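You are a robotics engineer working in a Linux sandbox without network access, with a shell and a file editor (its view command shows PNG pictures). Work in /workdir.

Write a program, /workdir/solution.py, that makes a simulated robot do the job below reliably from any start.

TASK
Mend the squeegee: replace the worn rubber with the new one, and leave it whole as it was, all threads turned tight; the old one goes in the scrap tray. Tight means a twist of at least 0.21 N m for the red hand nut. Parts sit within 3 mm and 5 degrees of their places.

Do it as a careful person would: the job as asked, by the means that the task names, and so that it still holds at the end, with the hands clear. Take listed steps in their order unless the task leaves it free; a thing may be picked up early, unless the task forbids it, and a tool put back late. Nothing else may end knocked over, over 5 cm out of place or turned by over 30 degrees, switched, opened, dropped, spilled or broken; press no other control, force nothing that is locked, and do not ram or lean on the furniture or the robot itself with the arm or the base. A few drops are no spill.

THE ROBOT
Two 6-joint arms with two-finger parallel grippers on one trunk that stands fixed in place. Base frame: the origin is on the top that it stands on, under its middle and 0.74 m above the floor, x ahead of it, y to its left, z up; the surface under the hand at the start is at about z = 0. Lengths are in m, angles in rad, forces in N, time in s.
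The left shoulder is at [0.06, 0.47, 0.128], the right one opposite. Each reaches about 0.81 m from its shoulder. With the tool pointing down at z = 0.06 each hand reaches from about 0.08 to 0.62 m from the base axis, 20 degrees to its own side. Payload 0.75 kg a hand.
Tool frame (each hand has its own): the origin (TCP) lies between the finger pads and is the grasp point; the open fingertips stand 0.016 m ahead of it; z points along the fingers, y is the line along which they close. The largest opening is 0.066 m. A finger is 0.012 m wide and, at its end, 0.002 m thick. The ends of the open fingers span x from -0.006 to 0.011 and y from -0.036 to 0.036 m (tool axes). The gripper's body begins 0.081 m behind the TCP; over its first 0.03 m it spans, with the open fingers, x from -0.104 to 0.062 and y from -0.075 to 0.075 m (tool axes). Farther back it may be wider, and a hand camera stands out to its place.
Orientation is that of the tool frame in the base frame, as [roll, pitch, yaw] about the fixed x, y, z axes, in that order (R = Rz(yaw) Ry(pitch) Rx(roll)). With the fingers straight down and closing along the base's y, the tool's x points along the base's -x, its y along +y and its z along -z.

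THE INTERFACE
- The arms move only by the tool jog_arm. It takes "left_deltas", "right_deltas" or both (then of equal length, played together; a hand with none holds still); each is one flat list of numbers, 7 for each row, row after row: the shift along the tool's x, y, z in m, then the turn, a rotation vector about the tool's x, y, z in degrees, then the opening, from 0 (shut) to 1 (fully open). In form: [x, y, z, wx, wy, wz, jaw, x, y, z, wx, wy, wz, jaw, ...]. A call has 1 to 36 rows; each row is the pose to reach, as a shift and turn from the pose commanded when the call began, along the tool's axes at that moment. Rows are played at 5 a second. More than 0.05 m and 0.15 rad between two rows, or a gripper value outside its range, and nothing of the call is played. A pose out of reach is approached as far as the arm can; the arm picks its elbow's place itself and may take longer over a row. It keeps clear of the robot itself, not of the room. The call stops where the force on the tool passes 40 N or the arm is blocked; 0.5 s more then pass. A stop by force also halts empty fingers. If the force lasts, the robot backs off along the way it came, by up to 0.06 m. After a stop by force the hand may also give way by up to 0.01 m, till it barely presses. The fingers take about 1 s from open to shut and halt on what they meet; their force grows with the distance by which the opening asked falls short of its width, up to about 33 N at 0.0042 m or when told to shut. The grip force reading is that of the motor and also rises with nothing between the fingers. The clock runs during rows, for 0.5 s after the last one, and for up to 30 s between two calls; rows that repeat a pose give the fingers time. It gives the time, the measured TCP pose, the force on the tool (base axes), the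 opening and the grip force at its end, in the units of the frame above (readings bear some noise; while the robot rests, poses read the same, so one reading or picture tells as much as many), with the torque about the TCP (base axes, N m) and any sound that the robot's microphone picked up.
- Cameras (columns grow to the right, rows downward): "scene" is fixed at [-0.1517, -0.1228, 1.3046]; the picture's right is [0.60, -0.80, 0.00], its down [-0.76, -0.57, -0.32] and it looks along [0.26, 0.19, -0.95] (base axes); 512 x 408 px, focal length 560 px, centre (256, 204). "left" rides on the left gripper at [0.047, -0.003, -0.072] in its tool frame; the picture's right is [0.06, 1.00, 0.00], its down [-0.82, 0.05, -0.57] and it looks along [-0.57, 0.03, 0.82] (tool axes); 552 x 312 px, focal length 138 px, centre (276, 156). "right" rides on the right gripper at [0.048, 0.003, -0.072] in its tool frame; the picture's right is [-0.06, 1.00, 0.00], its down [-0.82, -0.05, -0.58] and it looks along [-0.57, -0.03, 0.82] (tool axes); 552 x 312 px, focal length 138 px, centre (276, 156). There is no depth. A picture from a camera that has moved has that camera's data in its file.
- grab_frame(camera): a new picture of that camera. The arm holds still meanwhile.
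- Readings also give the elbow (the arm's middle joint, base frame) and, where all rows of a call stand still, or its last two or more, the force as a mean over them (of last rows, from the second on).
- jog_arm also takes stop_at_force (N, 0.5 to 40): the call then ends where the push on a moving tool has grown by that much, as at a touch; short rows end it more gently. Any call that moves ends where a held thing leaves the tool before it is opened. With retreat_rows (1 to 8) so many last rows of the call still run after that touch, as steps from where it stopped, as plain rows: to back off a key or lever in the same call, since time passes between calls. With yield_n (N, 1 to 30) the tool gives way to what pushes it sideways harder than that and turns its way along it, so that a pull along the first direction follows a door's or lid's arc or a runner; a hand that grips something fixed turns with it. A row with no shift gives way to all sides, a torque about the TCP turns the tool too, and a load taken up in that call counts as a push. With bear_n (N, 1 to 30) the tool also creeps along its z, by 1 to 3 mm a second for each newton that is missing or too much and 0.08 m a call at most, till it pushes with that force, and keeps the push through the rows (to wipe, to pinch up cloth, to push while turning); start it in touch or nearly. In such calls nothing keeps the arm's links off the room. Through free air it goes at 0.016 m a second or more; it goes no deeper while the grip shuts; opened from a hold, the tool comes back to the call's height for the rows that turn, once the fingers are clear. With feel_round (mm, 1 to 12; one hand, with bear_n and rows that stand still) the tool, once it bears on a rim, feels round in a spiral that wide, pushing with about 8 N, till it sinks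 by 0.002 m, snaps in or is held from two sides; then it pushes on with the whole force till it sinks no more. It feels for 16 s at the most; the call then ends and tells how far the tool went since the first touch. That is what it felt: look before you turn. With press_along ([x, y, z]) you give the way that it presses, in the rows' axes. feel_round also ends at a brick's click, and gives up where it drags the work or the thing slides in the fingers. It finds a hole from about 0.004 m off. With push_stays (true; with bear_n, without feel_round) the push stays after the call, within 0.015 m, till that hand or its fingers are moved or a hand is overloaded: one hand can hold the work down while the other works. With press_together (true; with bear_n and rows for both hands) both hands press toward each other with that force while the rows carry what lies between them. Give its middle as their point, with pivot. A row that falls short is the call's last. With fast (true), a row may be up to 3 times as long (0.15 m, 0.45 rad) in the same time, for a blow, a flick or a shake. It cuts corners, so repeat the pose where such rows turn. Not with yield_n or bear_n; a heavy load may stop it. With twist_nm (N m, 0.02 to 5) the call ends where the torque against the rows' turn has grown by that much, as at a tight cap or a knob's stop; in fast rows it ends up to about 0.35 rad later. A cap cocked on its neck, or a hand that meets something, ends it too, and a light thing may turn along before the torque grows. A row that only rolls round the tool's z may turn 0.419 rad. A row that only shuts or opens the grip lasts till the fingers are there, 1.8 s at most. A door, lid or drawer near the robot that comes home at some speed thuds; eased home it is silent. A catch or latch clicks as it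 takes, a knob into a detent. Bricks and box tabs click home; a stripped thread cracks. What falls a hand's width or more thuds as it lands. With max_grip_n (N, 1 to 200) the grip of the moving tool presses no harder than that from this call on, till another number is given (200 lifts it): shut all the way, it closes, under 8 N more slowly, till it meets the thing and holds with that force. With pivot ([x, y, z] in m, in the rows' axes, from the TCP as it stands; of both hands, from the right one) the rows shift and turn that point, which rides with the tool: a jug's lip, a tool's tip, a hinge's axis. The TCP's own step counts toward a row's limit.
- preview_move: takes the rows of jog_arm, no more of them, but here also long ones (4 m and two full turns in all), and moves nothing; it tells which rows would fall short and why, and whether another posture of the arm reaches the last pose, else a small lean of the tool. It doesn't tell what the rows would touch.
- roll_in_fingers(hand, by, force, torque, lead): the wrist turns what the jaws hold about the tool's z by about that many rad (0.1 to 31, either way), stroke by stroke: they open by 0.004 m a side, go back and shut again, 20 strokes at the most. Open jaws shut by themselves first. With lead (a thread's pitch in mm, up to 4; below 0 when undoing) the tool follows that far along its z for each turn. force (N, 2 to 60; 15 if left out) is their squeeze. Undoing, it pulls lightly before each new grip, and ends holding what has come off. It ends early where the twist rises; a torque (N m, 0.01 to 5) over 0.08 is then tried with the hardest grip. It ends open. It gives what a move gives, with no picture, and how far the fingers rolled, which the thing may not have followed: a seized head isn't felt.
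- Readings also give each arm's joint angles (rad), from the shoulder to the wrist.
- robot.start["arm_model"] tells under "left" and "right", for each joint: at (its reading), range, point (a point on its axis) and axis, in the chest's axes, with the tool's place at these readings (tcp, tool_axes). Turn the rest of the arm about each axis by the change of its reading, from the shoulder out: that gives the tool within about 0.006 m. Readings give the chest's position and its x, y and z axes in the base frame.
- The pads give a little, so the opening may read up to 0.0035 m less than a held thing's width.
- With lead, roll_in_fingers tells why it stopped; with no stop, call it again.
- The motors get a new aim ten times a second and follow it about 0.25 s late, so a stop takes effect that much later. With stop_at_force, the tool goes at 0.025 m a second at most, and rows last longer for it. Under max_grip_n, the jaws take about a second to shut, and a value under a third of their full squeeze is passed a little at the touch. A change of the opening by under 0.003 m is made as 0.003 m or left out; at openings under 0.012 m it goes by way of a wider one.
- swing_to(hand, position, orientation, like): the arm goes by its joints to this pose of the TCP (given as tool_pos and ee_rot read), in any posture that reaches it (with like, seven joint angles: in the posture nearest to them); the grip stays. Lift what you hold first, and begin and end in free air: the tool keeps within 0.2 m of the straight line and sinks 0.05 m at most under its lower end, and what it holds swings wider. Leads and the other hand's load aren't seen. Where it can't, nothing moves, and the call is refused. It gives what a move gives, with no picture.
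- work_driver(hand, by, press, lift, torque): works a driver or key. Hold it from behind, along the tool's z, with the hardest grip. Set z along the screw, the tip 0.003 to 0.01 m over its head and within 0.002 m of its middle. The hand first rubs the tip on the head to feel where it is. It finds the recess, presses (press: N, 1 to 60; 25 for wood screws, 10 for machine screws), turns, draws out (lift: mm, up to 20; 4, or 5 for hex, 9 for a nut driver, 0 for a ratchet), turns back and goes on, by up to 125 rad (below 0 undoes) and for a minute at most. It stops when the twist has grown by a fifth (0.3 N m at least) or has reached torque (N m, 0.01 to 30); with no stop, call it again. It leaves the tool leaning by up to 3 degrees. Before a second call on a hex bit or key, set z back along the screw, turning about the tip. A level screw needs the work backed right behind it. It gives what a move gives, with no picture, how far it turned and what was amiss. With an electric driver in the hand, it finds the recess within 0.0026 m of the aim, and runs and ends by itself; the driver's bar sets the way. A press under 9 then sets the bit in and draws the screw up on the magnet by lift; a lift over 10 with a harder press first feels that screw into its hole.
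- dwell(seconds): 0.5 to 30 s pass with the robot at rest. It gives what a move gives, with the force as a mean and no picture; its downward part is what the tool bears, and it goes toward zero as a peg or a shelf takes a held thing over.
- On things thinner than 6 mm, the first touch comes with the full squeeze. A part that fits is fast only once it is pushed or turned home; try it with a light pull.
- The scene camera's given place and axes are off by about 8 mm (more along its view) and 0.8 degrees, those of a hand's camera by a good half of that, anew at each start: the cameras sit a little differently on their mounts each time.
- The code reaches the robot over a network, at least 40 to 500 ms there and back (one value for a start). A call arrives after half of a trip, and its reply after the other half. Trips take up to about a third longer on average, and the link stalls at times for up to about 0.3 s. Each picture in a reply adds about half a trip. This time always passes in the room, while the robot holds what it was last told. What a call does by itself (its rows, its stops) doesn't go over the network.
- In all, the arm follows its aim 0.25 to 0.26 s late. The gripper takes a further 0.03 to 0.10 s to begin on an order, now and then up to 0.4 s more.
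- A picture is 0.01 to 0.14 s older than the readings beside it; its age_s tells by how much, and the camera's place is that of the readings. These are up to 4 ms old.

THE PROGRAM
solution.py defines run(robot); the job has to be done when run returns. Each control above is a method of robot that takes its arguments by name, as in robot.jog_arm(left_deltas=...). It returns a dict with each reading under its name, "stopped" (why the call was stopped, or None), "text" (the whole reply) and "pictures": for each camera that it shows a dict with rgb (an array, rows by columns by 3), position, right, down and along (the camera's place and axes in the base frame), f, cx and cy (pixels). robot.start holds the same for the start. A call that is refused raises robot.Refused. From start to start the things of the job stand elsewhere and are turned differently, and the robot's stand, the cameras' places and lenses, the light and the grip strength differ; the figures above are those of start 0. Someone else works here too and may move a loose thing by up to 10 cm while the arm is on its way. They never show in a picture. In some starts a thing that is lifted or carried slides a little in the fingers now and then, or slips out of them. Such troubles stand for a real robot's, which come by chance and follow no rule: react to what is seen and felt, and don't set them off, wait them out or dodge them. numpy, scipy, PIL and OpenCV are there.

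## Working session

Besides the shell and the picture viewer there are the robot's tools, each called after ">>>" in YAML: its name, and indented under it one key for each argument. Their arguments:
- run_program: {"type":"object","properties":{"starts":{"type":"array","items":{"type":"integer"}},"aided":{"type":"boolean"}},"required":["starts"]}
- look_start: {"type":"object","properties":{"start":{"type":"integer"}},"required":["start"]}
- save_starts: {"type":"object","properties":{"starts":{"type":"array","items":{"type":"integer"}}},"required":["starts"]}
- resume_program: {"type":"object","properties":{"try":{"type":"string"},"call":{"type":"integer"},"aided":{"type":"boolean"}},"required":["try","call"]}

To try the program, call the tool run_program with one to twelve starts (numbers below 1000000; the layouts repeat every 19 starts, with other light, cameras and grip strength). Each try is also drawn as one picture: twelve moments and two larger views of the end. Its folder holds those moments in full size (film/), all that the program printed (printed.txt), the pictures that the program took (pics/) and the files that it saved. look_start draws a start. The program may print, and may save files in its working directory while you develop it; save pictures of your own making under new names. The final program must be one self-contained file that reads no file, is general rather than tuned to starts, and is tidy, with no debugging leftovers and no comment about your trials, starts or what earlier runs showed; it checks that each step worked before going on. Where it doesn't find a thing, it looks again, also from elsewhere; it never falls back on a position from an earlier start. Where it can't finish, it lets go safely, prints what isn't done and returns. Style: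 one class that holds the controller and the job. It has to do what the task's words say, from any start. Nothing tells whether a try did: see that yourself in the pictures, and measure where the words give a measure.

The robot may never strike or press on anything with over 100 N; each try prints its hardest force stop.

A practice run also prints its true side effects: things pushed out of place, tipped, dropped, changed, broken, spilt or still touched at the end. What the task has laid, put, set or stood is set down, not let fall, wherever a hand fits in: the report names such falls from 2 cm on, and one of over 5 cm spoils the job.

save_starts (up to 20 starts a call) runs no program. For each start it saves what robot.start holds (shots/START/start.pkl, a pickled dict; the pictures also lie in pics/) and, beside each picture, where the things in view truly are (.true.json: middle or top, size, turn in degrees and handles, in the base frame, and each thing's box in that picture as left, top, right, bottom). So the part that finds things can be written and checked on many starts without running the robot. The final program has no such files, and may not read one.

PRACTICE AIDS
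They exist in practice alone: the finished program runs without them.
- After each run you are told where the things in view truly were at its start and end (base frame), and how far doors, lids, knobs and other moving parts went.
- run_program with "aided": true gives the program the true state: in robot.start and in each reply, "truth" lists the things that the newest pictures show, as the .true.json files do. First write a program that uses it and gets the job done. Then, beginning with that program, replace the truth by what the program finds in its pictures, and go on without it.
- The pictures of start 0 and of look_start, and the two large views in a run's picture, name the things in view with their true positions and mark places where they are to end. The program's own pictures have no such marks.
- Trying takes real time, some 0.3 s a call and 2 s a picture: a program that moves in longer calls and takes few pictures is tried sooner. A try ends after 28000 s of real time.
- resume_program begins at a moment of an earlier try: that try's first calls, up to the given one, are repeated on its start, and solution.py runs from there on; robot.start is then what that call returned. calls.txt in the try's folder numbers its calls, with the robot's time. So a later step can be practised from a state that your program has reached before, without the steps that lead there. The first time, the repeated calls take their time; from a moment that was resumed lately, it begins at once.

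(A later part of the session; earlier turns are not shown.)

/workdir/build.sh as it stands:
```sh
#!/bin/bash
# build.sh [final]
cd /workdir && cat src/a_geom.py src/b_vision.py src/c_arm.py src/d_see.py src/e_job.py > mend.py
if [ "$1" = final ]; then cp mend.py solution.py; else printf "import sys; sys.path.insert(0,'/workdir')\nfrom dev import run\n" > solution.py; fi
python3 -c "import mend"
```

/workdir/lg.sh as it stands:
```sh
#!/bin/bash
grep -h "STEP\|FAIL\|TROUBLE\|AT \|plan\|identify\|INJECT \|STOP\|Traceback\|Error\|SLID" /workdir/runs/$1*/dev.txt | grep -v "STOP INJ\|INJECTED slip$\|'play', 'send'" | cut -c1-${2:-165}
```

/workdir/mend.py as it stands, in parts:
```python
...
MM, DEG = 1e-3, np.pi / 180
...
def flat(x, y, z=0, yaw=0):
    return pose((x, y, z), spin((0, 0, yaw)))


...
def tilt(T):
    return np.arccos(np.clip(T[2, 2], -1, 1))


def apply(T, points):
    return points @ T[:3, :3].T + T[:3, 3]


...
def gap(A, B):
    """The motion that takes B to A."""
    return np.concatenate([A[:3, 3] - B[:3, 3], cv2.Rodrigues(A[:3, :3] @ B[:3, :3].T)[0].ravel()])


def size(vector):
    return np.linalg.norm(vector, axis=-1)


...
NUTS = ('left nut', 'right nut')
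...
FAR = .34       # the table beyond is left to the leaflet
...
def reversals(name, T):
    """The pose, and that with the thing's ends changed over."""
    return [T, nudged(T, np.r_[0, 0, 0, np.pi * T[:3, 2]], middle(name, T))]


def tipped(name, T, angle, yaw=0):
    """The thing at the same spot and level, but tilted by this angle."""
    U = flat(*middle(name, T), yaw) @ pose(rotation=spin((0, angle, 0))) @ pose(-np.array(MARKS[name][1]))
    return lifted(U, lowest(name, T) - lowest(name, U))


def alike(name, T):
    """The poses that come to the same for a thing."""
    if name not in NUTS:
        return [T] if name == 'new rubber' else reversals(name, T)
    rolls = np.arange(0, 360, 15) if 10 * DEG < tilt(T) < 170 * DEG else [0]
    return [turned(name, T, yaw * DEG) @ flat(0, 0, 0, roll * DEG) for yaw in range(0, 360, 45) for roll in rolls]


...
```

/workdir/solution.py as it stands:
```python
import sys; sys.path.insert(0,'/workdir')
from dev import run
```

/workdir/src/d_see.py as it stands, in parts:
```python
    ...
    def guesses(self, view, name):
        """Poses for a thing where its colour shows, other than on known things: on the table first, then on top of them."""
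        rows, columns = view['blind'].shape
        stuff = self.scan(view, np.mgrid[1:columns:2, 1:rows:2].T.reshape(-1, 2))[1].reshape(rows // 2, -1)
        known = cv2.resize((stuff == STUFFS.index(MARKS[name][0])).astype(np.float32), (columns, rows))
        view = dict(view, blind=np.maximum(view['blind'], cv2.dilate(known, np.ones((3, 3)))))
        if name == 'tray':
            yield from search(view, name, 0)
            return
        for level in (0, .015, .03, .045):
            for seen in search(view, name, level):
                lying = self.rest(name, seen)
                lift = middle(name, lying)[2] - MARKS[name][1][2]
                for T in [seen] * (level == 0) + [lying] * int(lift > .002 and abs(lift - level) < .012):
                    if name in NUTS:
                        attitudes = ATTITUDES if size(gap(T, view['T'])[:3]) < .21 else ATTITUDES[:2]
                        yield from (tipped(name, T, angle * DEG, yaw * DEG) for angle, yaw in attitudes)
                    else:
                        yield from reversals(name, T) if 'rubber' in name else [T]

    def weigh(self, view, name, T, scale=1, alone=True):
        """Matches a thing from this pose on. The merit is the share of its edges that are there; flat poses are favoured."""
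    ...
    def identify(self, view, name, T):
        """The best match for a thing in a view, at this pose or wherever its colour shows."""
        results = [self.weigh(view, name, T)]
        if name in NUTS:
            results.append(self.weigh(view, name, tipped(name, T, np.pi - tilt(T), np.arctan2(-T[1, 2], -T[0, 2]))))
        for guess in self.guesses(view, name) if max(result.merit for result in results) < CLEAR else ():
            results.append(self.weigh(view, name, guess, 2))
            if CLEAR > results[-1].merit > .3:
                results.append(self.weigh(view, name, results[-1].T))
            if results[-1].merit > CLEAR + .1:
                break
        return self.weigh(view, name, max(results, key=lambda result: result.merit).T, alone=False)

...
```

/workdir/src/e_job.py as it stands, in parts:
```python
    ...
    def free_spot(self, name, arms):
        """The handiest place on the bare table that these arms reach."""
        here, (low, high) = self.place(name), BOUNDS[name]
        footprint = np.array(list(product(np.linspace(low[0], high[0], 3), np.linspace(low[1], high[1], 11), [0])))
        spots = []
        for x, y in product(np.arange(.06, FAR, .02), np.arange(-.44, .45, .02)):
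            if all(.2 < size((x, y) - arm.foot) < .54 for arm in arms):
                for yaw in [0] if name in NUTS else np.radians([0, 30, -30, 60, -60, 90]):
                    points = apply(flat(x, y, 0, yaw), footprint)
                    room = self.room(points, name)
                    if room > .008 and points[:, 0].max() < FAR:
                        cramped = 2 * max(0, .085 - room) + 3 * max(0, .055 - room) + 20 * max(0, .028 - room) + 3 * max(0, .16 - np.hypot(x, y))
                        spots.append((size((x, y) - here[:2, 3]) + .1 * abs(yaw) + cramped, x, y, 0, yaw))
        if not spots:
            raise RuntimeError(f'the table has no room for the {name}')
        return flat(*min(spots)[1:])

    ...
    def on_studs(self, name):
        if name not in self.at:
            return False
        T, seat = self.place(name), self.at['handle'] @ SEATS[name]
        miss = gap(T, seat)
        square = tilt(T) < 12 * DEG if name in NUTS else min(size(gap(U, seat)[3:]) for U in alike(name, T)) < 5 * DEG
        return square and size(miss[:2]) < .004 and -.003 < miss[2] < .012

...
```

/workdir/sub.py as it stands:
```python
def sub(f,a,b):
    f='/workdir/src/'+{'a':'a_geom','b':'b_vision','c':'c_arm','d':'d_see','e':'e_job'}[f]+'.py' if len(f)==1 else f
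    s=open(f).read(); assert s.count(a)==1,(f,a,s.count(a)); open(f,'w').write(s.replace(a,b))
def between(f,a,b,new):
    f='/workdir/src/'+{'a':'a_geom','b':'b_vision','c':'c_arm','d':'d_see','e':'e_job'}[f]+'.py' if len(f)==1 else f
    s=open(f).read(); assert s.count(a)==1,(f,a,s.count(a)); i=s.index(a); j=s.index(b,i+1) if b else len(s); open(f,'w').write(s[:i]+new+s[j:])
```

View /workdir/runs/031_start8/film.png

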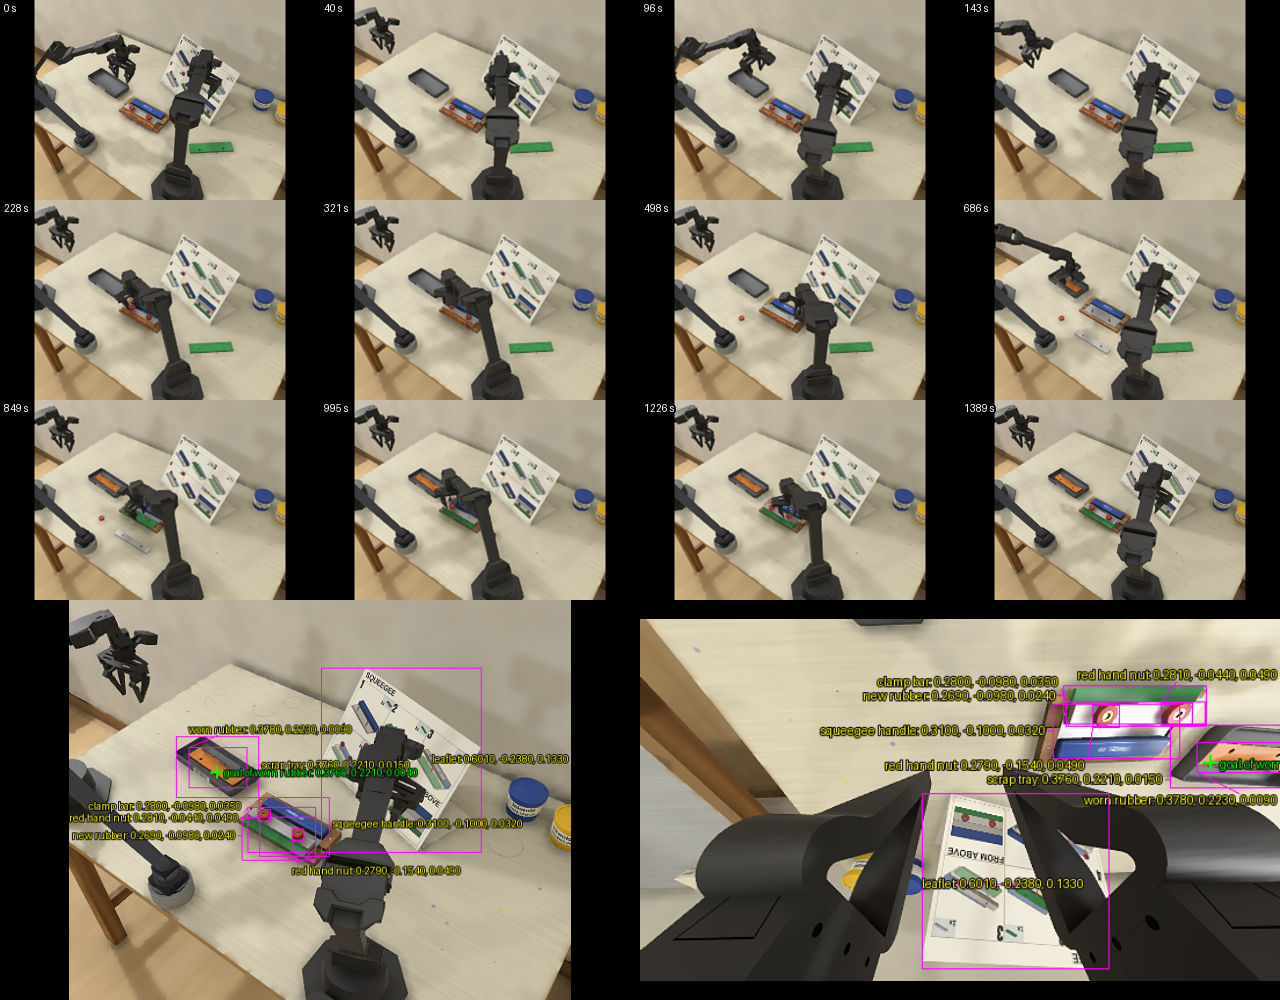

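```bash
cd /workdir; for s in 0 1 8 14; do echo == $s; ./lg.sh 031_start$s 150 | grep -v "AT " | head -70; done
```

```text
== 0
#0 t=0 STEP survey
#31 t=60 STEP make_room
  #34 v009 l identify new rubber merit 0.83 (0.92/0.75) fits 4 5s [ 217.9 -135.9    4.5] yaw 101 tilt 0 | true [ 221. -138.    5.] yaw -78 tilt 0
  #37 v010 r identify new rubber merit 0.97 (0.98/0.96) fits 5 3s [ 218.9 -136.5    4.5] yaw -78 tilt 0 | true [ 221. -138.    5.] yaw -78 tilt 0
  #39 v011 r identify tray merit 0.62 (0.69/0.56) fits 5 2s [240.  437.3  15. ] yaw 176 tilt 0 | true [238. 424.  15.] yaw -3 tilt 0
  #42 v012 l identify tray merit 0.96 (0.97/0.95) fits 3 3s [237.3 427.   15. ] yaw 177 tilt 0 | true [238. 424.  15.] yaw -3 tilt 0
#42 t=95 STEP take_off left nut
#125 t=251 STEP take_off right nut
#207 t=400 STEP take_off clamp bar
  plan clamp bar to [120. 100.   0.] tilt 0 left tip [-0.  0.  2.] yaw 90 lean -0 0.0s
#248 t=464 STEP scrap worn rubber
  #252 v061 l identify tray merit 0.96 (0.96/0.96) fits 2 1s [237.4 427.8  15. ] yaw 177 tilt 0 | true [238. 424.  15.] yaw -3 tilt 0
  plan worn rubber to [225.4 428.5   4. ] tilt 0 left tip [-12.   0.   2.] yaw -90 lean -0 0.1s
  #305 v073 l identify tray merit 0.97 (0.98/0.97) fits 2 2s [237.9 427.3  15. ] yaw 177 tilt 0 | true [239. 424.  15.] yaw -3 tilt 0
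  #307 v074 l identify worn rubber merit 0.89 (0.95/0.95) fits 2 1s [237.2 427.7   9.7] yaw -3 tilt 0 | true [238. 424.   9.] yaw -3 tilt 0
#307 t=550 STEP put_on new rubber
  #310 v075 r identify new rubber merit 0.97 (0.97/0.96) fits 2 1s [ 219.  -136.1    4.5] yaw -78 tilt 0 | true [ 221. -138.    5.] yaw -78 tilt 0
  plan new rubber to [228.3 105.   20. ] tilt 0 right tip [-12.    0.    3.3] yaw 12 lean -12 1.1s
#357 t=626 STEP put_on clamp bar
  #362 v083 l identify clamp bar merit 0.95 (0.96/0.94) fits 2 1s [120.6  99.8   6. ] yaw -180 tilt 0 | true [123.  96.   6.] yaw 180 tilt 0
  plan clamp bar to [229.2 104.3  29. ] tilt 0 left tip [0. 0. 2.] yaw -90 lean 0 0.1s
#405 t=698 STEP put_on left nut
  #409 v091 l identify left nut merit 0.93 (0.93/0.93) fits 3 1s [ 60.1 259.4   8. ] yaw -180 tilt 0 | true [ 62. 256.   8.] yaw -24 tilt 0
  plan left nut to [229.2 159.4  48.2] tilt 0 left tip [-3.9  0.   5.7] yaw -180 lean -0 0.2s
  #497 STOP stopped in row 9 (left hand): the torque grew by the amount asked; the commanded pose is now the measured one
#504 t=893 STEP put_on right nut
  #509 v107 r identify right nut merit 0.92 (0.92/0.92) fits 3 0s [138.9 -59.8   8. ] yaw 180 tilt 0 | true [141. -63.   8.] yaw -22 tilt 0
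  plan right nut to [229.2  47.7  48.2] tilt 0 left tip [-2.7 -2.7  5.7] yaw -135 lean -0 0.5s
  #610 STOP stopped in row 5 (left hand): the torque grew by the amount asked; the commanded pose is now the measured one
#618 t=1113 STEP withdraw
== 1
#0 t=0 STEP survey
#31 t=59 STEP make_room
  #33 v009 r identify new rubber merit 0.09 (0.11/0.07) fits 2 5s [269.5 -81.7   4.5] yaw 90 tilt 0 | true [ 157. -292.    5.] yaw 56 tilt 0
  #36 v010 l identify new rubber merit 0.80 (0.89/0.71) fits 4 6s [ 162.7 -295.6    4.5] yaw 56 tilt 0 | true [ 157. -292.    5.] yaw 56 tilt 0
  #39 v011 r identify new rubber merit 0.96 (0.97/0.96) fits 2 1s [ 161.7 -296.     4.5] yaw 57 tilt 0 | true [ 157. -292.    5.] yaw 56 tilt 0
  #41 v012 r identify tray merit 0.20 (0.20/0.20) fits 2 3s [ 269.4 -249.5   15. ] yaw 91 tilt 0 | true [243. 225.  15.] yaw 6 tilt 0
  #43 v013 r identify tray merit 0.04 (0.04/0.04) fits 2 2s [ 139.6 -159.9   15. ] yaw 90 tilt 0 | true [243. 225.  15.] yaw 6 tilt 0
  #46 v014 r identify tray merit 0.07 (0.09/0.05) fits 2 1s [ 268.  -430.4   15. ] yaw 90 tilt 0 | true [243. 225.  15.] yaw 6 tilt 0
  #49 v015 r identify tray merit 0.76 (0.78/0.73) fits 3 2s [234.1 226.4  15. ] yaw 8 tilt 0 | true [243. 225.  15.] yaw 6 tilt 0
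  #52 v016 l identify tray merit 0.97 (0.97/0.97) fits 2 1s [235.7 223.5  15. ] yaw 7 tilt 0 | true [243. 225.  15.] yaw 6 tilt 0
#52 t=128 STEP take_off left nut
#147 t=298 STEP take_off right nut
#242 t=470 STEP take_off clamp bar
  plan clamp bar to [120. -60.   0.] tilt 0 left tip [ 0. -0.  2.] yaw -89 lean -0 0.1s
#283 t=530 STEP scrap worn rubber
  #287 v065 l identify tray merit 0.92 (0.95/0.89) fits 2 1s [235.4 223.3  15. ] yaw 8 tilt 0 | true [243. 225.  15.] yaw 6 tilt 0
  plan worn rubber to [247.3 224.9   4. ] tilt 0 left tip [-12.  -0.   2.] yaw -89 lean -0 0.1s
  #339 v077 l identify tray merit 0.95 (0.96/0.94) fits 2 1s [236.5 222.   15. ] yaw 8 tilt 0 | true [244. 223.  15.] yaw 6 tilt 0
  #341 v078 l identify worn rubber merit 0.89 (0.96/0.95) fits 2 1s [236.  220.8   9.7] yaw 7 tilt 1 | true [243. 222.   9.] yaw 5 tilt 0
#341 t=617 STEP put_on new rubber
  #345 v079 r identify new rubber merit 0.97 (0.97/0.96) fits 2 0s [ 162.1 -296.4    4.5] yaw 57 tilt 0 | true [ 157. -292.    5.] yaw 56 tilt 0
  plan new rubber to [229.4 -51.9  20. ] tilt 0 right tip [-12.   0.   2.] yaw 147 lean -0 0.1s
#389 t=688 STEP put_on clamp bar
  #394 v087 r identify clamp bar merit 0.95 (0.96/0.94) fits 2 1s [119.8 -61.3   6. ] yaw -0 tilt 0 | true [121. -57.   6.] yaw -1 tilt 0
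  plan clamp bar to [229.8 -51.7  29. ] tilt 0 left tip [-0. -0.  2.] yaw -90 lean 0 0.1s
#440 t=767 STEP put_on left nut
  #444 v095 l identify left nut merit 0.92 (0.93/0.92) fits 3 1s [ 80.7 139.2   8. ] yaw -135 tilt 0 | true [ 86. 144.   8.] yaw 29 tilt 0
  plan left nut to [229.    3.8  48.2] tilt 0 left tip [-0.  -3.8  5.7] yaw -45 lean -0 0.4s
  #546 STOP stopped in row 9 (left hand): the torque grew by the amount asked; the commanded pose is now the measured one
#557 t=991 STEP put_on right nut
  #562 v111 r identify right nut merit 0.89 (0.89/0.89) fits 3 1s [ 320.4 -259.6    8. ] yaw -180 tilt 0 | true [ 316. -259.    8.] yaw -23 tilt 0
  plan right nut to [ 232.4 -108.    48.2] tilt 0 right tip [-3.9 -0.   5.7] yaw -180 lean -0 0.1s
  #663 STOP stopped in row 7 (right hand): the torque grew by the amount asked; the commanded pose is now the measured one
#672 t=1219 STEP withdraw
#0 t=0 STEP survey
#31 t=57 STEP make_room
  #33 v009 r identify new rubber merit 0.00 (0.00/0.00) fits 2 5s [269.9 -82.    4.5] yaw 90 tilt 0 | true [  69. -261.    5.] yaw -62 tilt 0
  #35 v010 r identify new rubber merit 0.85 (0.91/0.79) fits 5 2s [  64.8 -255.5    4.5] yaw -63 tilt 0 | true [  69. -261.    5.] yaw -62 tilt 0
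  #37 v011 r identify new rubber merit 0.96 (0.97/0.95) fits 2 1s [  63.6 -255.6    4.5] yaw -63 tilt 0 | true [  69. -261.    5.] yaw -62 tilt 0
  #39 v012 r identify tray merit 0.38 (0.60/0.17) fits 5 4s [335.8 224.3  15. ] yaw 174 tilt 0 | true [329. 204.  15.] yaw -5 tilt 0
  #42 v013 l identify tray merit 0.96 (0.96/0.96) fits 3 3s [331.1 206.9  15. ] yaw 174 tilt 0 | true [329. 204.  15.] yaw -5 tilt 0
#42 t=85 STEP take_off left nut
#131 t=241 STEP take_off right nut
#226 t=398 STEP take_off clamp bar
  plan clamp bar to [160. -20.   0.] tilt 0 right tip [-0.  0.  2.] yaw 89 lean -0 0.0s
#275 t=461 STEP scrap worn rubber
  #279 v062 l identify tray merit 0.98 (0.98/0.97) fits 2 1s [331.3 206.8  15. ] yaw 174 tilt 0 | true [329. 204.  15.] yaw -5 tilt 0
  plan worn rubber to [319.4 208.    4. ] tilt 0 left tip [-12.   -0.    3.3] yaw 89 lean 12 1.6s
  #322 SLID worn rubber [-1.3  0.   4.7] [-0.1  0.4  0. ]
  #341 v074 l identify tray merit 0.96 (0.96/0.96) fits 2 1s [331.3 207.   15. ] yaw 174 tilt 0 | true [329. 204.  15.] yaw -5 tilt 0
  #343 v075 l identify worn rubber merit 0.83 (0.91/0.88) fits 2 1s [331.4 208.1  10.3] yaw 174 tilt 1 | true [329. 205.   9.] yaw 175 tilt 0
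#343 t=564 STEP put_on new rubber
  #348 v076 r identify new rubber merit 0.91 (0.94/0.89) fits 2 1s [  63.8 -255.9    4.5] yaw -63 tilt 0 | true [  69. -261.    5.] yaw -62 tilt 0
  plan new rubber to [278.2 -96.8  20. ] tilt 0 right tip [-12.   0.   2.] yaw 27 lean -0 0.1s
#389 t=632 STEP put_on clamp bar
  #394 v084 r identify clamp bar merit 0.89 (0.92/0.85) fits 2 1s [158.9 -17.5   6. ] yaw -0 tilt 0 | true [161. -22.   6.] yaw 1 tilt 0
  plan clamp bar to [279.3 -97.1  29. ] tilt 0 right tip [-0. -0.  2.] yaw 90 lean -0 0.1s
#435 t=697 STEP put_on left nut
  #439 v092 r identify left nut merit 0.89 (0.90/0.89) fits 3 1s [ 278.6 -320.3    8. ] yaw -180 tilt 0 | true [ 284. -322.    8.] yaw -21 tilt 0
  plan left nut to [280.4 -41.9  48.2] tilt 0 right tip [-3.8  0.   5.7] yaw -180 lean -0 0.1s
  #556 STOP stopped in row 12 (right hand): the torque grew by the amount asked; the commanded pose is now the measured on
#566 t=926 STEP put_on right nut
  #570 v108 r identify right nut merit 0.89 (0.89/0.89) fits 3 0s [ 200.2 -298.3    8. ] yaw 180 tilt 0 | true [ 206. -301.    8.] yaw -22 tilt 0
  plan right nut to [ 277.5 -151.5   48.2] tilt 0 right tip [-3.9 -0.   5.7] yaw 180 lean -0 0.1s
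  #665 STOP stopped in row 10 (right hand): the torque grew by the amount asked; the commanded pose is now the measured on
#672 t=1127 STEP withdraw
== 8
#0 t=0 STEP survey
#31 t=64 STEP make_room
  #33 v009 r identify new rubber merit 0.07 (0.13/0.00) fits 2 3s [269.5 -82.    4.5] yaw 90 tilt 0 | true [ 331. -478.    5.] yaw 219 tilt 0
  #35 v010 r identify new rubber merit 0.19 (0.23/0.16) fits 2 4s [ 269.  -261.1    4.5] yaw 90 tilt 0 | true [ 331. -478.    5.] yaw 219 tilt 0
  #37 v011 r identify new rubber merit 0.01 (0.02/0.00) fits 2 5s [ 140.6 -171.9    4.5] yaw 90 tilt 0 | true [ 331. -478.    5.] yaw 219 tilt 0
  #40 v012 l identify new rubber merit 0.64 (0.79/0.50) fits 6 3s [ 325.8 -475.8    4.5] yaw 39 tilt 0 | true [ 331. -478.    5.] yaw 219 tilt 0
  #43 v013 r identify new rubber merit 0.97 (0.97/0.96) fits 5 2s [ 329.8 -479.3    4.5] yaw -141 tilt 0 | true [ 331. -478.    5.] yaw 219 tilt 0
  #45 v014 r identify tray merit 0.32 (0.40/0.24) fits 4 2s [  38.9 -460.7   15. ] yaw 78 tilt 0 | true [376. 221.  15.] yaw -6 tilt 0
  #47 v015 r identify tray merit 0.48 (0.54/0.42) fits 6 2s [-14.8  51.6  15. ] yaw 11 tilt 0 | true [376. 221.  15.] yaw -6 tilt 0
  #51 v016 l identify tray merit 0.16 (0.27/0.04) fits 4 2s [-15.9  51.6  15. ] yaw 10 tilt 0 | true [376. 221.  15.] yaw -6 tilt 0
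  #55 v017 r identify tray merit 0.23 (0.25/0.21) fits 3 1s [ 42.1 417.6  15. ] yaw 74 tilt 0 | true [376. 221.  15.] yaw -6 tilt 0
  #57 v018 r identify tray merit 0.26 (0.27/0.24) fits 4 2s [ 97.4 483.2  15. ] yaw 20 tilt 0 | true [376. 221.  15.] yaw -6 tilt 0
  #59 v019 r identify tray merit 0.94 (0.94/0.94) fits 3 2s [380.1 225.4  15. ] yaw 173 tilt 0 | true [376. 221.  15.] yaw -6 tilt 0
  #62 v020 l identify tray merit 0.96 (0.97/0.96) fits 2 1s [378.5 220.3  15. ] yaw 174 tilt 0 | true [376. 221.  15.] yaw -6 tilt 0
#62 t=171 STEP take_off left nut
#157 t=355 STEP take_off right nut
#240 t=517 STEP take_off clamp bar
  plan clamp bar to [ 140. -160.    0.] tilt 0 right tip [-0. -0.  2.] yaw 90 lean 0 0.1s
#279 t=577 STEP scrap worn rubber
  #283 v069 l identify tray merit 0.97 (0.97/0.97) fits 2 1s [378.4 220.2  15. ] yaw 174 tilt 0 | true [376. 221.  15.] yaw -6 tilt 0
  plan worn rubber to [366.4 221.6   4. ] tilt 0 left tip [-12.   -0.    3.3] yaw 89 lean 12 3.7s
  #346 v081 l identify tray merit 0.97 (0.97/0.97) fits 2 1s [378.2 220.2  15. ] yaw 174 tilt 0 | true [376. 221.  15.] yaw -6 tilt 0
  #348 v082 l identify worn rubber merit 0.74 (0.82/0.78) fits 14 6s [379.8 221.8  10.6] yaw 173 tilt 2 | true [378. 223.   9.] yaw 174 tilt 0
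#348 t=698 STEP put_on new rubber
  #352 v083 r identify new rubber merit 0.97 (0.97/0.96) fits 2 1s [ 328.1 -479.5    4.5] yaw -141 tilt 0 | true [ 331. -478.    5.] yaw 219 tilt 0
  plan new rubber to [ 280.2 -101.    20. ] tilt 0 right tip [-12.  -0.   2.] yaw -51 lean 0 0.1s
  #363 v086 r identify new rubber merit 0.95 (0.95/0.95) fits 5 2s [ 274.6 -535.4    4.5] yaw -144 tilt 0 | true [ 278. -534.    5.] yaw 217 tilt 0
  #365 v087 r identify new rubber merit 0.96 (0.97/0.95) fits 2 0s [ 275.  -535.4    4.5] yaw -144 tilt 0 | true [ 278. -534.    5.] yaw 217 tilt 0
  plan new rubber to [ 280.2 -101.    20. ] tilt 0 right tip [-12.   0.   2.] yaw -54 lean -0 0.0s
  #388 SLID new rubber [-0.3 -0.   3.6] [0.4 0.3 0. ]
#435 t=850 STEP put_on clamp bar
  #440 v099 r identify clamp bar merit 0.95 (0.96/0.94) fits 2 0s [ 140.  -159.1    6. ] yaw 0 tilt 0 | true [ 141. -160.    6.] yaw 1 tilt 0
  plan clamp bar to [ 280.8 -101.3   29. ] tilt 0 right tip [-0. -0.  2.] yaw 90 lean -0 0.0s
#480 t=922 STEP put_on left nut
  #484 v107 l identify left nut merit 0.93 (0.93/0.93) fits 3 1s [160.3  60.4   8. ] yaw -135 tilt 0 | true [160.  60.   8.] yaw 22 tilt 0
  plan left nut to [281.5 -46.   48.2] tilt 0 right tip [ 0.  -3.8  5.7] yaw -45 lean -0 0.7s
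  #587 STOP stopped in row 10 (right hand): the torque grew by the amount asked; the commanded pose is now the measured on
#594 t=1155 STEP put_on right nut
  #598 v123 r identify right nut merit 0.90 (0.90/0.90) fits 3 1s [ 281.9 -299.3    8. ] yaw 180 tilt 0 | true [ 284. -298.    8.] yaw -23 tilt 0
  plan right nut to [ 279.  -154.3   48.2] tilt 0 right tip [-3.9 -0.   5.7] yaw 180 lean -0 0.2s
  #692 STOP stopped in row 5 (right hand): the torque grew by the amount asked; the commanded pose is now the measured one
#700 t=1384 STEP withdraw
== 14
#0 t=0 STEP survey
#31 t=57 STEP make_room
  #33 v009 r identify new rubber merit 0.00 (0.00/0.00) fits 2 5s [269.9 -82.    4.5] yaw 90 tilt 0 | true [  69. -261.    5.] yaw -62 tilt 0
  #35 v010 r identify new rubber merit 0.85 (0.91/0.79) fits 5 2s [  64.8 -255.5    4.5] yaw -63 tilt 0 | true [  69. -261.    5.] yaw -62 tilt 0
  #37 v011 r identify new rubber merit 0.96 (0.97/0.95) fits 2 1s [  63.6 -255.6    4.5] yaw -63 tilt 0 | true [  69. -261.    5.] yaw -62 tilt 0
  #39 v012 r identify tray merit 0.38 (0.60/0.17) fits 5 4s [335.8 224.3  15. ] yaw 174 tilt 0 | true [329. 204.  15.] yaw -5 tilt 0
  #42 v013 l identify tray merit 0.96 (0.96/0.96) fits 3 3s [331.1 206.9  15. ] yaw 174 tilt 0 | true [329. 204.  15.] yaw -5 tilt 0
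#42 t=85 STEP take_off left nut
#131 t=241 STEP take_off right nut
#226 t=398 STEP take_off clamp bar
  plan clamp bar to [160. -20.   0.] tilt 0 right tip [-0.  0.  2.] yaw 89 lean -0 0.0s
#275 t=461 STEP scrap worn rubber
  #279 v062 l identify tray merit 0.98 (0.98/0.97) fits 2 1s [331.3 206.8  15. ] yaw 174 tilt 0 | true [329. 204.  15.] yaw -5 tilt 0
  plan worn rubber to [319.4 208.    4. ] tilt 0 left tip [-12.   -0.    3.3] yaw 89 lean 12 1.6s
  #322 SLID worn rubber [-1.3  0.   4.7] [-0.1  0.4  0. ]
  #341 v074 l identify tray merit 0.96 (0.96/0.96) fits 2 1s [331.3 207.   15. ] yaw 174 tilt 0 | true [329. 204.  15.] yaw -5 tilt 0
  #343 v075 l identify worn rubber merit 0.83 (0.91/0.88) fits 2 1s [331.4 208.1  10.3] yaw 174 tilt 1 | true [329. 205.   9.] yaw 175 tilt 0
#343 t=564 STEP put_on new rubber
  #348 v076 r identify new rubber merit 0.91 (0.94/0.89) fits 2 1s [  63.8 -255.9    4.5] yaw -63 tilt 0 | true [  69. -261.    5.] yaw -62 tilt 0
  plan new rubber to [278.2 -96.8  20. ] tilt 0 right tip [-12.   0.   2.] yaw 27 lean -0 0.1s
#389 t=632 STEP put_on clamp bar
  #394 v084 r identify clamp bar merit 0.89 (0.92/0.85) fits 2 1s [158.9 -17.5   6. ] yaw -0 tilt 0 | true [161. -22.   6.] yaw 1 tilt 0
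  plan clamp bar to [279.3 -97.1  29. ] tilt 0 right tip [-0. -0.  2.] yaw 90 lean -0 0.1s
#435 t=697 STEP put_on left nut
  #439 v092 r identify left nut merit 0.89 (0.90/0.89) fits 3 1s [ 278.6 -320.3    8. ] yaw -180 tilt 0 | true [ 284. -322.    8.] yaw -21 tilt 0
  plan left nut to [280.4 -41.9  48.2] tilt 0 right tip [-3.8  0.   5.7] yaw -180 lean -0 0.1s
  #556 STOP stopped in row 12 (right hand): the torque grew by the amount asked; the commanded pose is now the measured on
#566 t=926 STEP put_on right nut
  #570 v108 r identify right nut merit 0.89 (0.89/0.89) fits 3 0s [ 200.2 -298.3    8. ] yaw 180 tilt 0 | true [ 206. -301.    8.] yaw -22 tilt 0
  plan right nut to [ 277.5 -151.5   48.2] tilt 0 right tip [-3.9 -0.   5.7] yaw 180 lean -0 0.1s
  #665 STOP stopped in row 10 (right hand): the torque grew by the amount asked; the commanded pose is now the measured on
#672 t=1127 STEP withdraw
```

```bash
cd /workdir && grep -H "slipped\|left the\|SLID" runs/02[0-7]*/dev.txt | cut -c1-220 | head -60
```

```text
runs/021_start4/dev.txt:  #301 SLID worn rubber [ 0.5 -0.2  3.2] [-0.  -0.5 -0.1]
runs/021_start6/dev.txt:  #375 SLID clamp bar [ 2.   0.  -0.3] [-0.1 -0.5 -0. ]
runs/023_start10/dev.txt:  #258 SLID clamp bar [ 2.  -0.1  2.2] [ 0.1 -0.3 -0.1]
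runs/023_start10/dev.txt:  #261 SLID clamp bar [0.4 0.1 3.8] [ 0.1 -0.6  0.1]
runs/023_start10/dev.txt:  #303 STOP stopped in row 11 (left hand): the held thing left the tool; the commanded pose is now the measured one
runs/023_start10/dev.txt:TROUBLE scrap worn rubber: the worn rubber slipped out of the fingers
runs/023_start12/dev.txt:  #319 SLID worn rubber [-0.7 -0.1  2.7] [-0.2  0.3 -0.1]
runs/023_start13/dev.txt:  #64 STOP stopped in row 3 (left hand): the held thing left the tool; the commanded pose is now the measured one
runs/023_start13/dev.txt:TROUBLE take off left nut: stopped in row 3 (left hand): the held thing left the tool; the commanded pose is now the measured one
runs/023_start13/dev.txt:  #163 SLID left nut [-0.9  0.1  1.9] [ 0.  -0.4 -0. ]
runs/023_start14/dev.txt:  #391 STOP stopped in row 4 (right hand): the held thing left the tool; the commanded pose is now the measured one
runs/023_start14/dev.txt:TROUBLE put on clamp bar: the clamp bar slipped out of the fingers
runs/023_start17/dev.txt:  #214 SLID right nut [-0.4 -0.  -0.3] [-0.  -2.6 -0. ]
runs/023_start18/dev.txt:  #345 SLID new rubber [-1.8  0.1  0.1] [ -0.3 -19.9  -0.1]
runs/023_start8/dev.txt:  #339 STOP stopped in row 10 (right hand): the held thing left the tool; the commanded pose is now the measured one
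runs/023_start8/dev.txt:TROUBLE put on new rubber: the new rubber slipped out of the fingers
runs/023_start8/dev.txt:  #367 SLID new rubber [-0.2  0.   5. ] [ 0.2  0.1 -0. ]
```

```bash
cd /workdir && for x in 023_start10:303 023_start14:391 023_start8:339 023_start13:64; do r=${x%:*}; n=${x#*:}; echo == $r; grep -B3 -A1 "^#$n " runs/$r/trace.txt | cut -c1-230; done; grep -c . runs/023_start13/dev.txt; grep -A12 "#64 STOP" runs/023_start13/dev.txt | cut -c1-200
```

```text
== 023_start10
== 023_start14
== 023_start8
== 023_start13
279
  #64 STOP stopped in row 3 (left hand): the held thing left the tool; the commanded pose is now the measured one
  #64 t=121 FAIL ['take_off', 'unscrew', 'clasp', 'close_on', 'jaws', 'send']
TROUBLE take off left nut: stopped in row 3 (left hand): the held thing left the tool; the commanded pose is now the measured one
#66 t=124 STEP take_off left nut
  #71 v017.1 l see_nut [-0.3 -0.3 -0.2] [-0.   0.1  0.1] crade 0.94/0.92 hande 0.96/0.91 wornr 0.95/0.85 clamr 0.96/0.60 leftt 0.92/0.89 right 0.91/0.90
    height 1.2 0.06
  #78 sink left -1.7 [-0.  -0.7 -1.7] [0.  0.2 0.2] [-5.5, 9.8, -0.2]
  #79 v018.1 l see_nut [-0.2 -0.2  0.1] [ 0. -0.  0.] crade 0.93/0.93 hande 0.92/0.79 wornr 0.93/0.67 clamr 0.96/0.60 leftt 0.94/0.93 right 0.89/0.83
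    height 1.2 -0.07
  #84 v019.1 l see_nut [ 0.2 -0.1 -0.1] [ 0. -0.  0.] crade 0.92/0.33 hande 0.95/0.00 wornr 0.89/0.71 clamr 0.91/0.67 leftt 0.92/0.89 trayy 0.62/0.57
    height 2.0 -0.17
  #87 v020.1 l see_nut [-0.2 -0.3 -0. ] [-0.   0.1  0.1] crade 0.93/0.93 hande 0.94/0.86 wornr 0.94/0.78 clamr 0.96/0.50 leftt 0.93/0.90 right 0.90/0.85
    height 2.3 0.11grep: runs/023_start10/trace.txt: No such file or directory
grep: runs/023_start14/trace.txt: No such file or directory
grep: runs/023_start8/trace.txt: No such file or directory
grep: runs/023_start13/trace.txt: No such file or directory
```

```bash
cd /workdir && python3 - <<'EOF'
from sub import *
sub('a', """        return [T] if name == 'new rubber' else reversals(name, T)
""", """        return reversals(name, T) if name == 'worn rubber' else [T]
""")
sub('d', """                    else:
                        yield from reversals(name, T) if 'rubber' in name else [T]
""", """                    elif name == 'clamp bar':
                        yield min(reversals(name, T), key=lambda U: abs(gap(U, self.at['handle'])[5]))
                    else:
                        yield from reversals(name, T)
""")
sub('e', """        spots = []
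        for x, y in product(np.arange(.06, FAR, .02), np.arange(-.44, .45, .02)):
            if all(.2 < size((x, y) - arm.foot) < .54 for arm in arms):
                for yaw in [0] if name in NUTS else np.radians([0, 30, -30, 60, -60, 90]):
                    points = apply(flat(x, y, 0, yaw), footprint)
                    room = self.room(points, name)
                    if room > .008 and points[:, 0].max() < FAR:
                        cramped = 2 * max(0, .085 - room) + 3 * max(0, .055 - room) + 20 * max(0, .028 - room) + 3 * max(0, .16 - np.hypot(x, y))
                        spots.append((size((x, y) - here[:2, 3]) + .1 * abs(yaw) + cramped, x, y, 0, yaw))
""", """        yaws, spots = [0] if name in NUTS else np.radians([0, 25, -25, 50, -50, 75, -75]), []
        for x, y in product(np.arange(.06, FAR, .02), np.arange(-.44, .45, .02)):
            for yaw in yaws if all(.2 < size((x, y) - arm.foot) < .54 for arm in arms) else ():
                points = apply(flat(x, y, 0, yaw), footprint)
                room = self.room(points, name)
                if room > .008 and points[:, 0].max() < FAR:
                    cramped = np.maximum(0, [.085 - room, .055 - room, .028 - room, .16 - np.hypot(x, y)]) @ (2, 3, 20, 3)
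                    spots.append((size((x, y) - here[:2, 3]) + .1 * abs(yaw) + cramped, x, y, 0, yaw))
""")
sub('e', """        square = tilt(T) < 12 * DEG if name in NUTS else min(size(gap(U, seat)[3:]) for U in alike(name, T)) < 5 * DEG
""", """        square = tilt(T) < 12 * DEG if name in NUTS else size(miss[3:]) < 5 * DEG
""")
EOF
./build.sh
```

```text
(no output)
```

```bash
cd /workdir && python3 - <<'EOF'
from sub import *
sub('d', """        results = [self.weigh(view, name, T)]
        if name in NUTS:
            results.append(self.weigh(view, name, tipped(name, T, np.pi - tilt(T), np.arctan2(-T[1, 2], -T[0, 2]))))
""", """        poses = reversals(name, T) if 'rubber' in name else [T]
        if name in NUTS:
            poses.append(tipped(name, T, np.pi - tilt(T), np.arctan2(-T[1, 2], -T[0, 2])))
        results = [self.weigh(view, name, U) for U in poses]
""")
EOF
./build.sh
```

```text
(no output)
```

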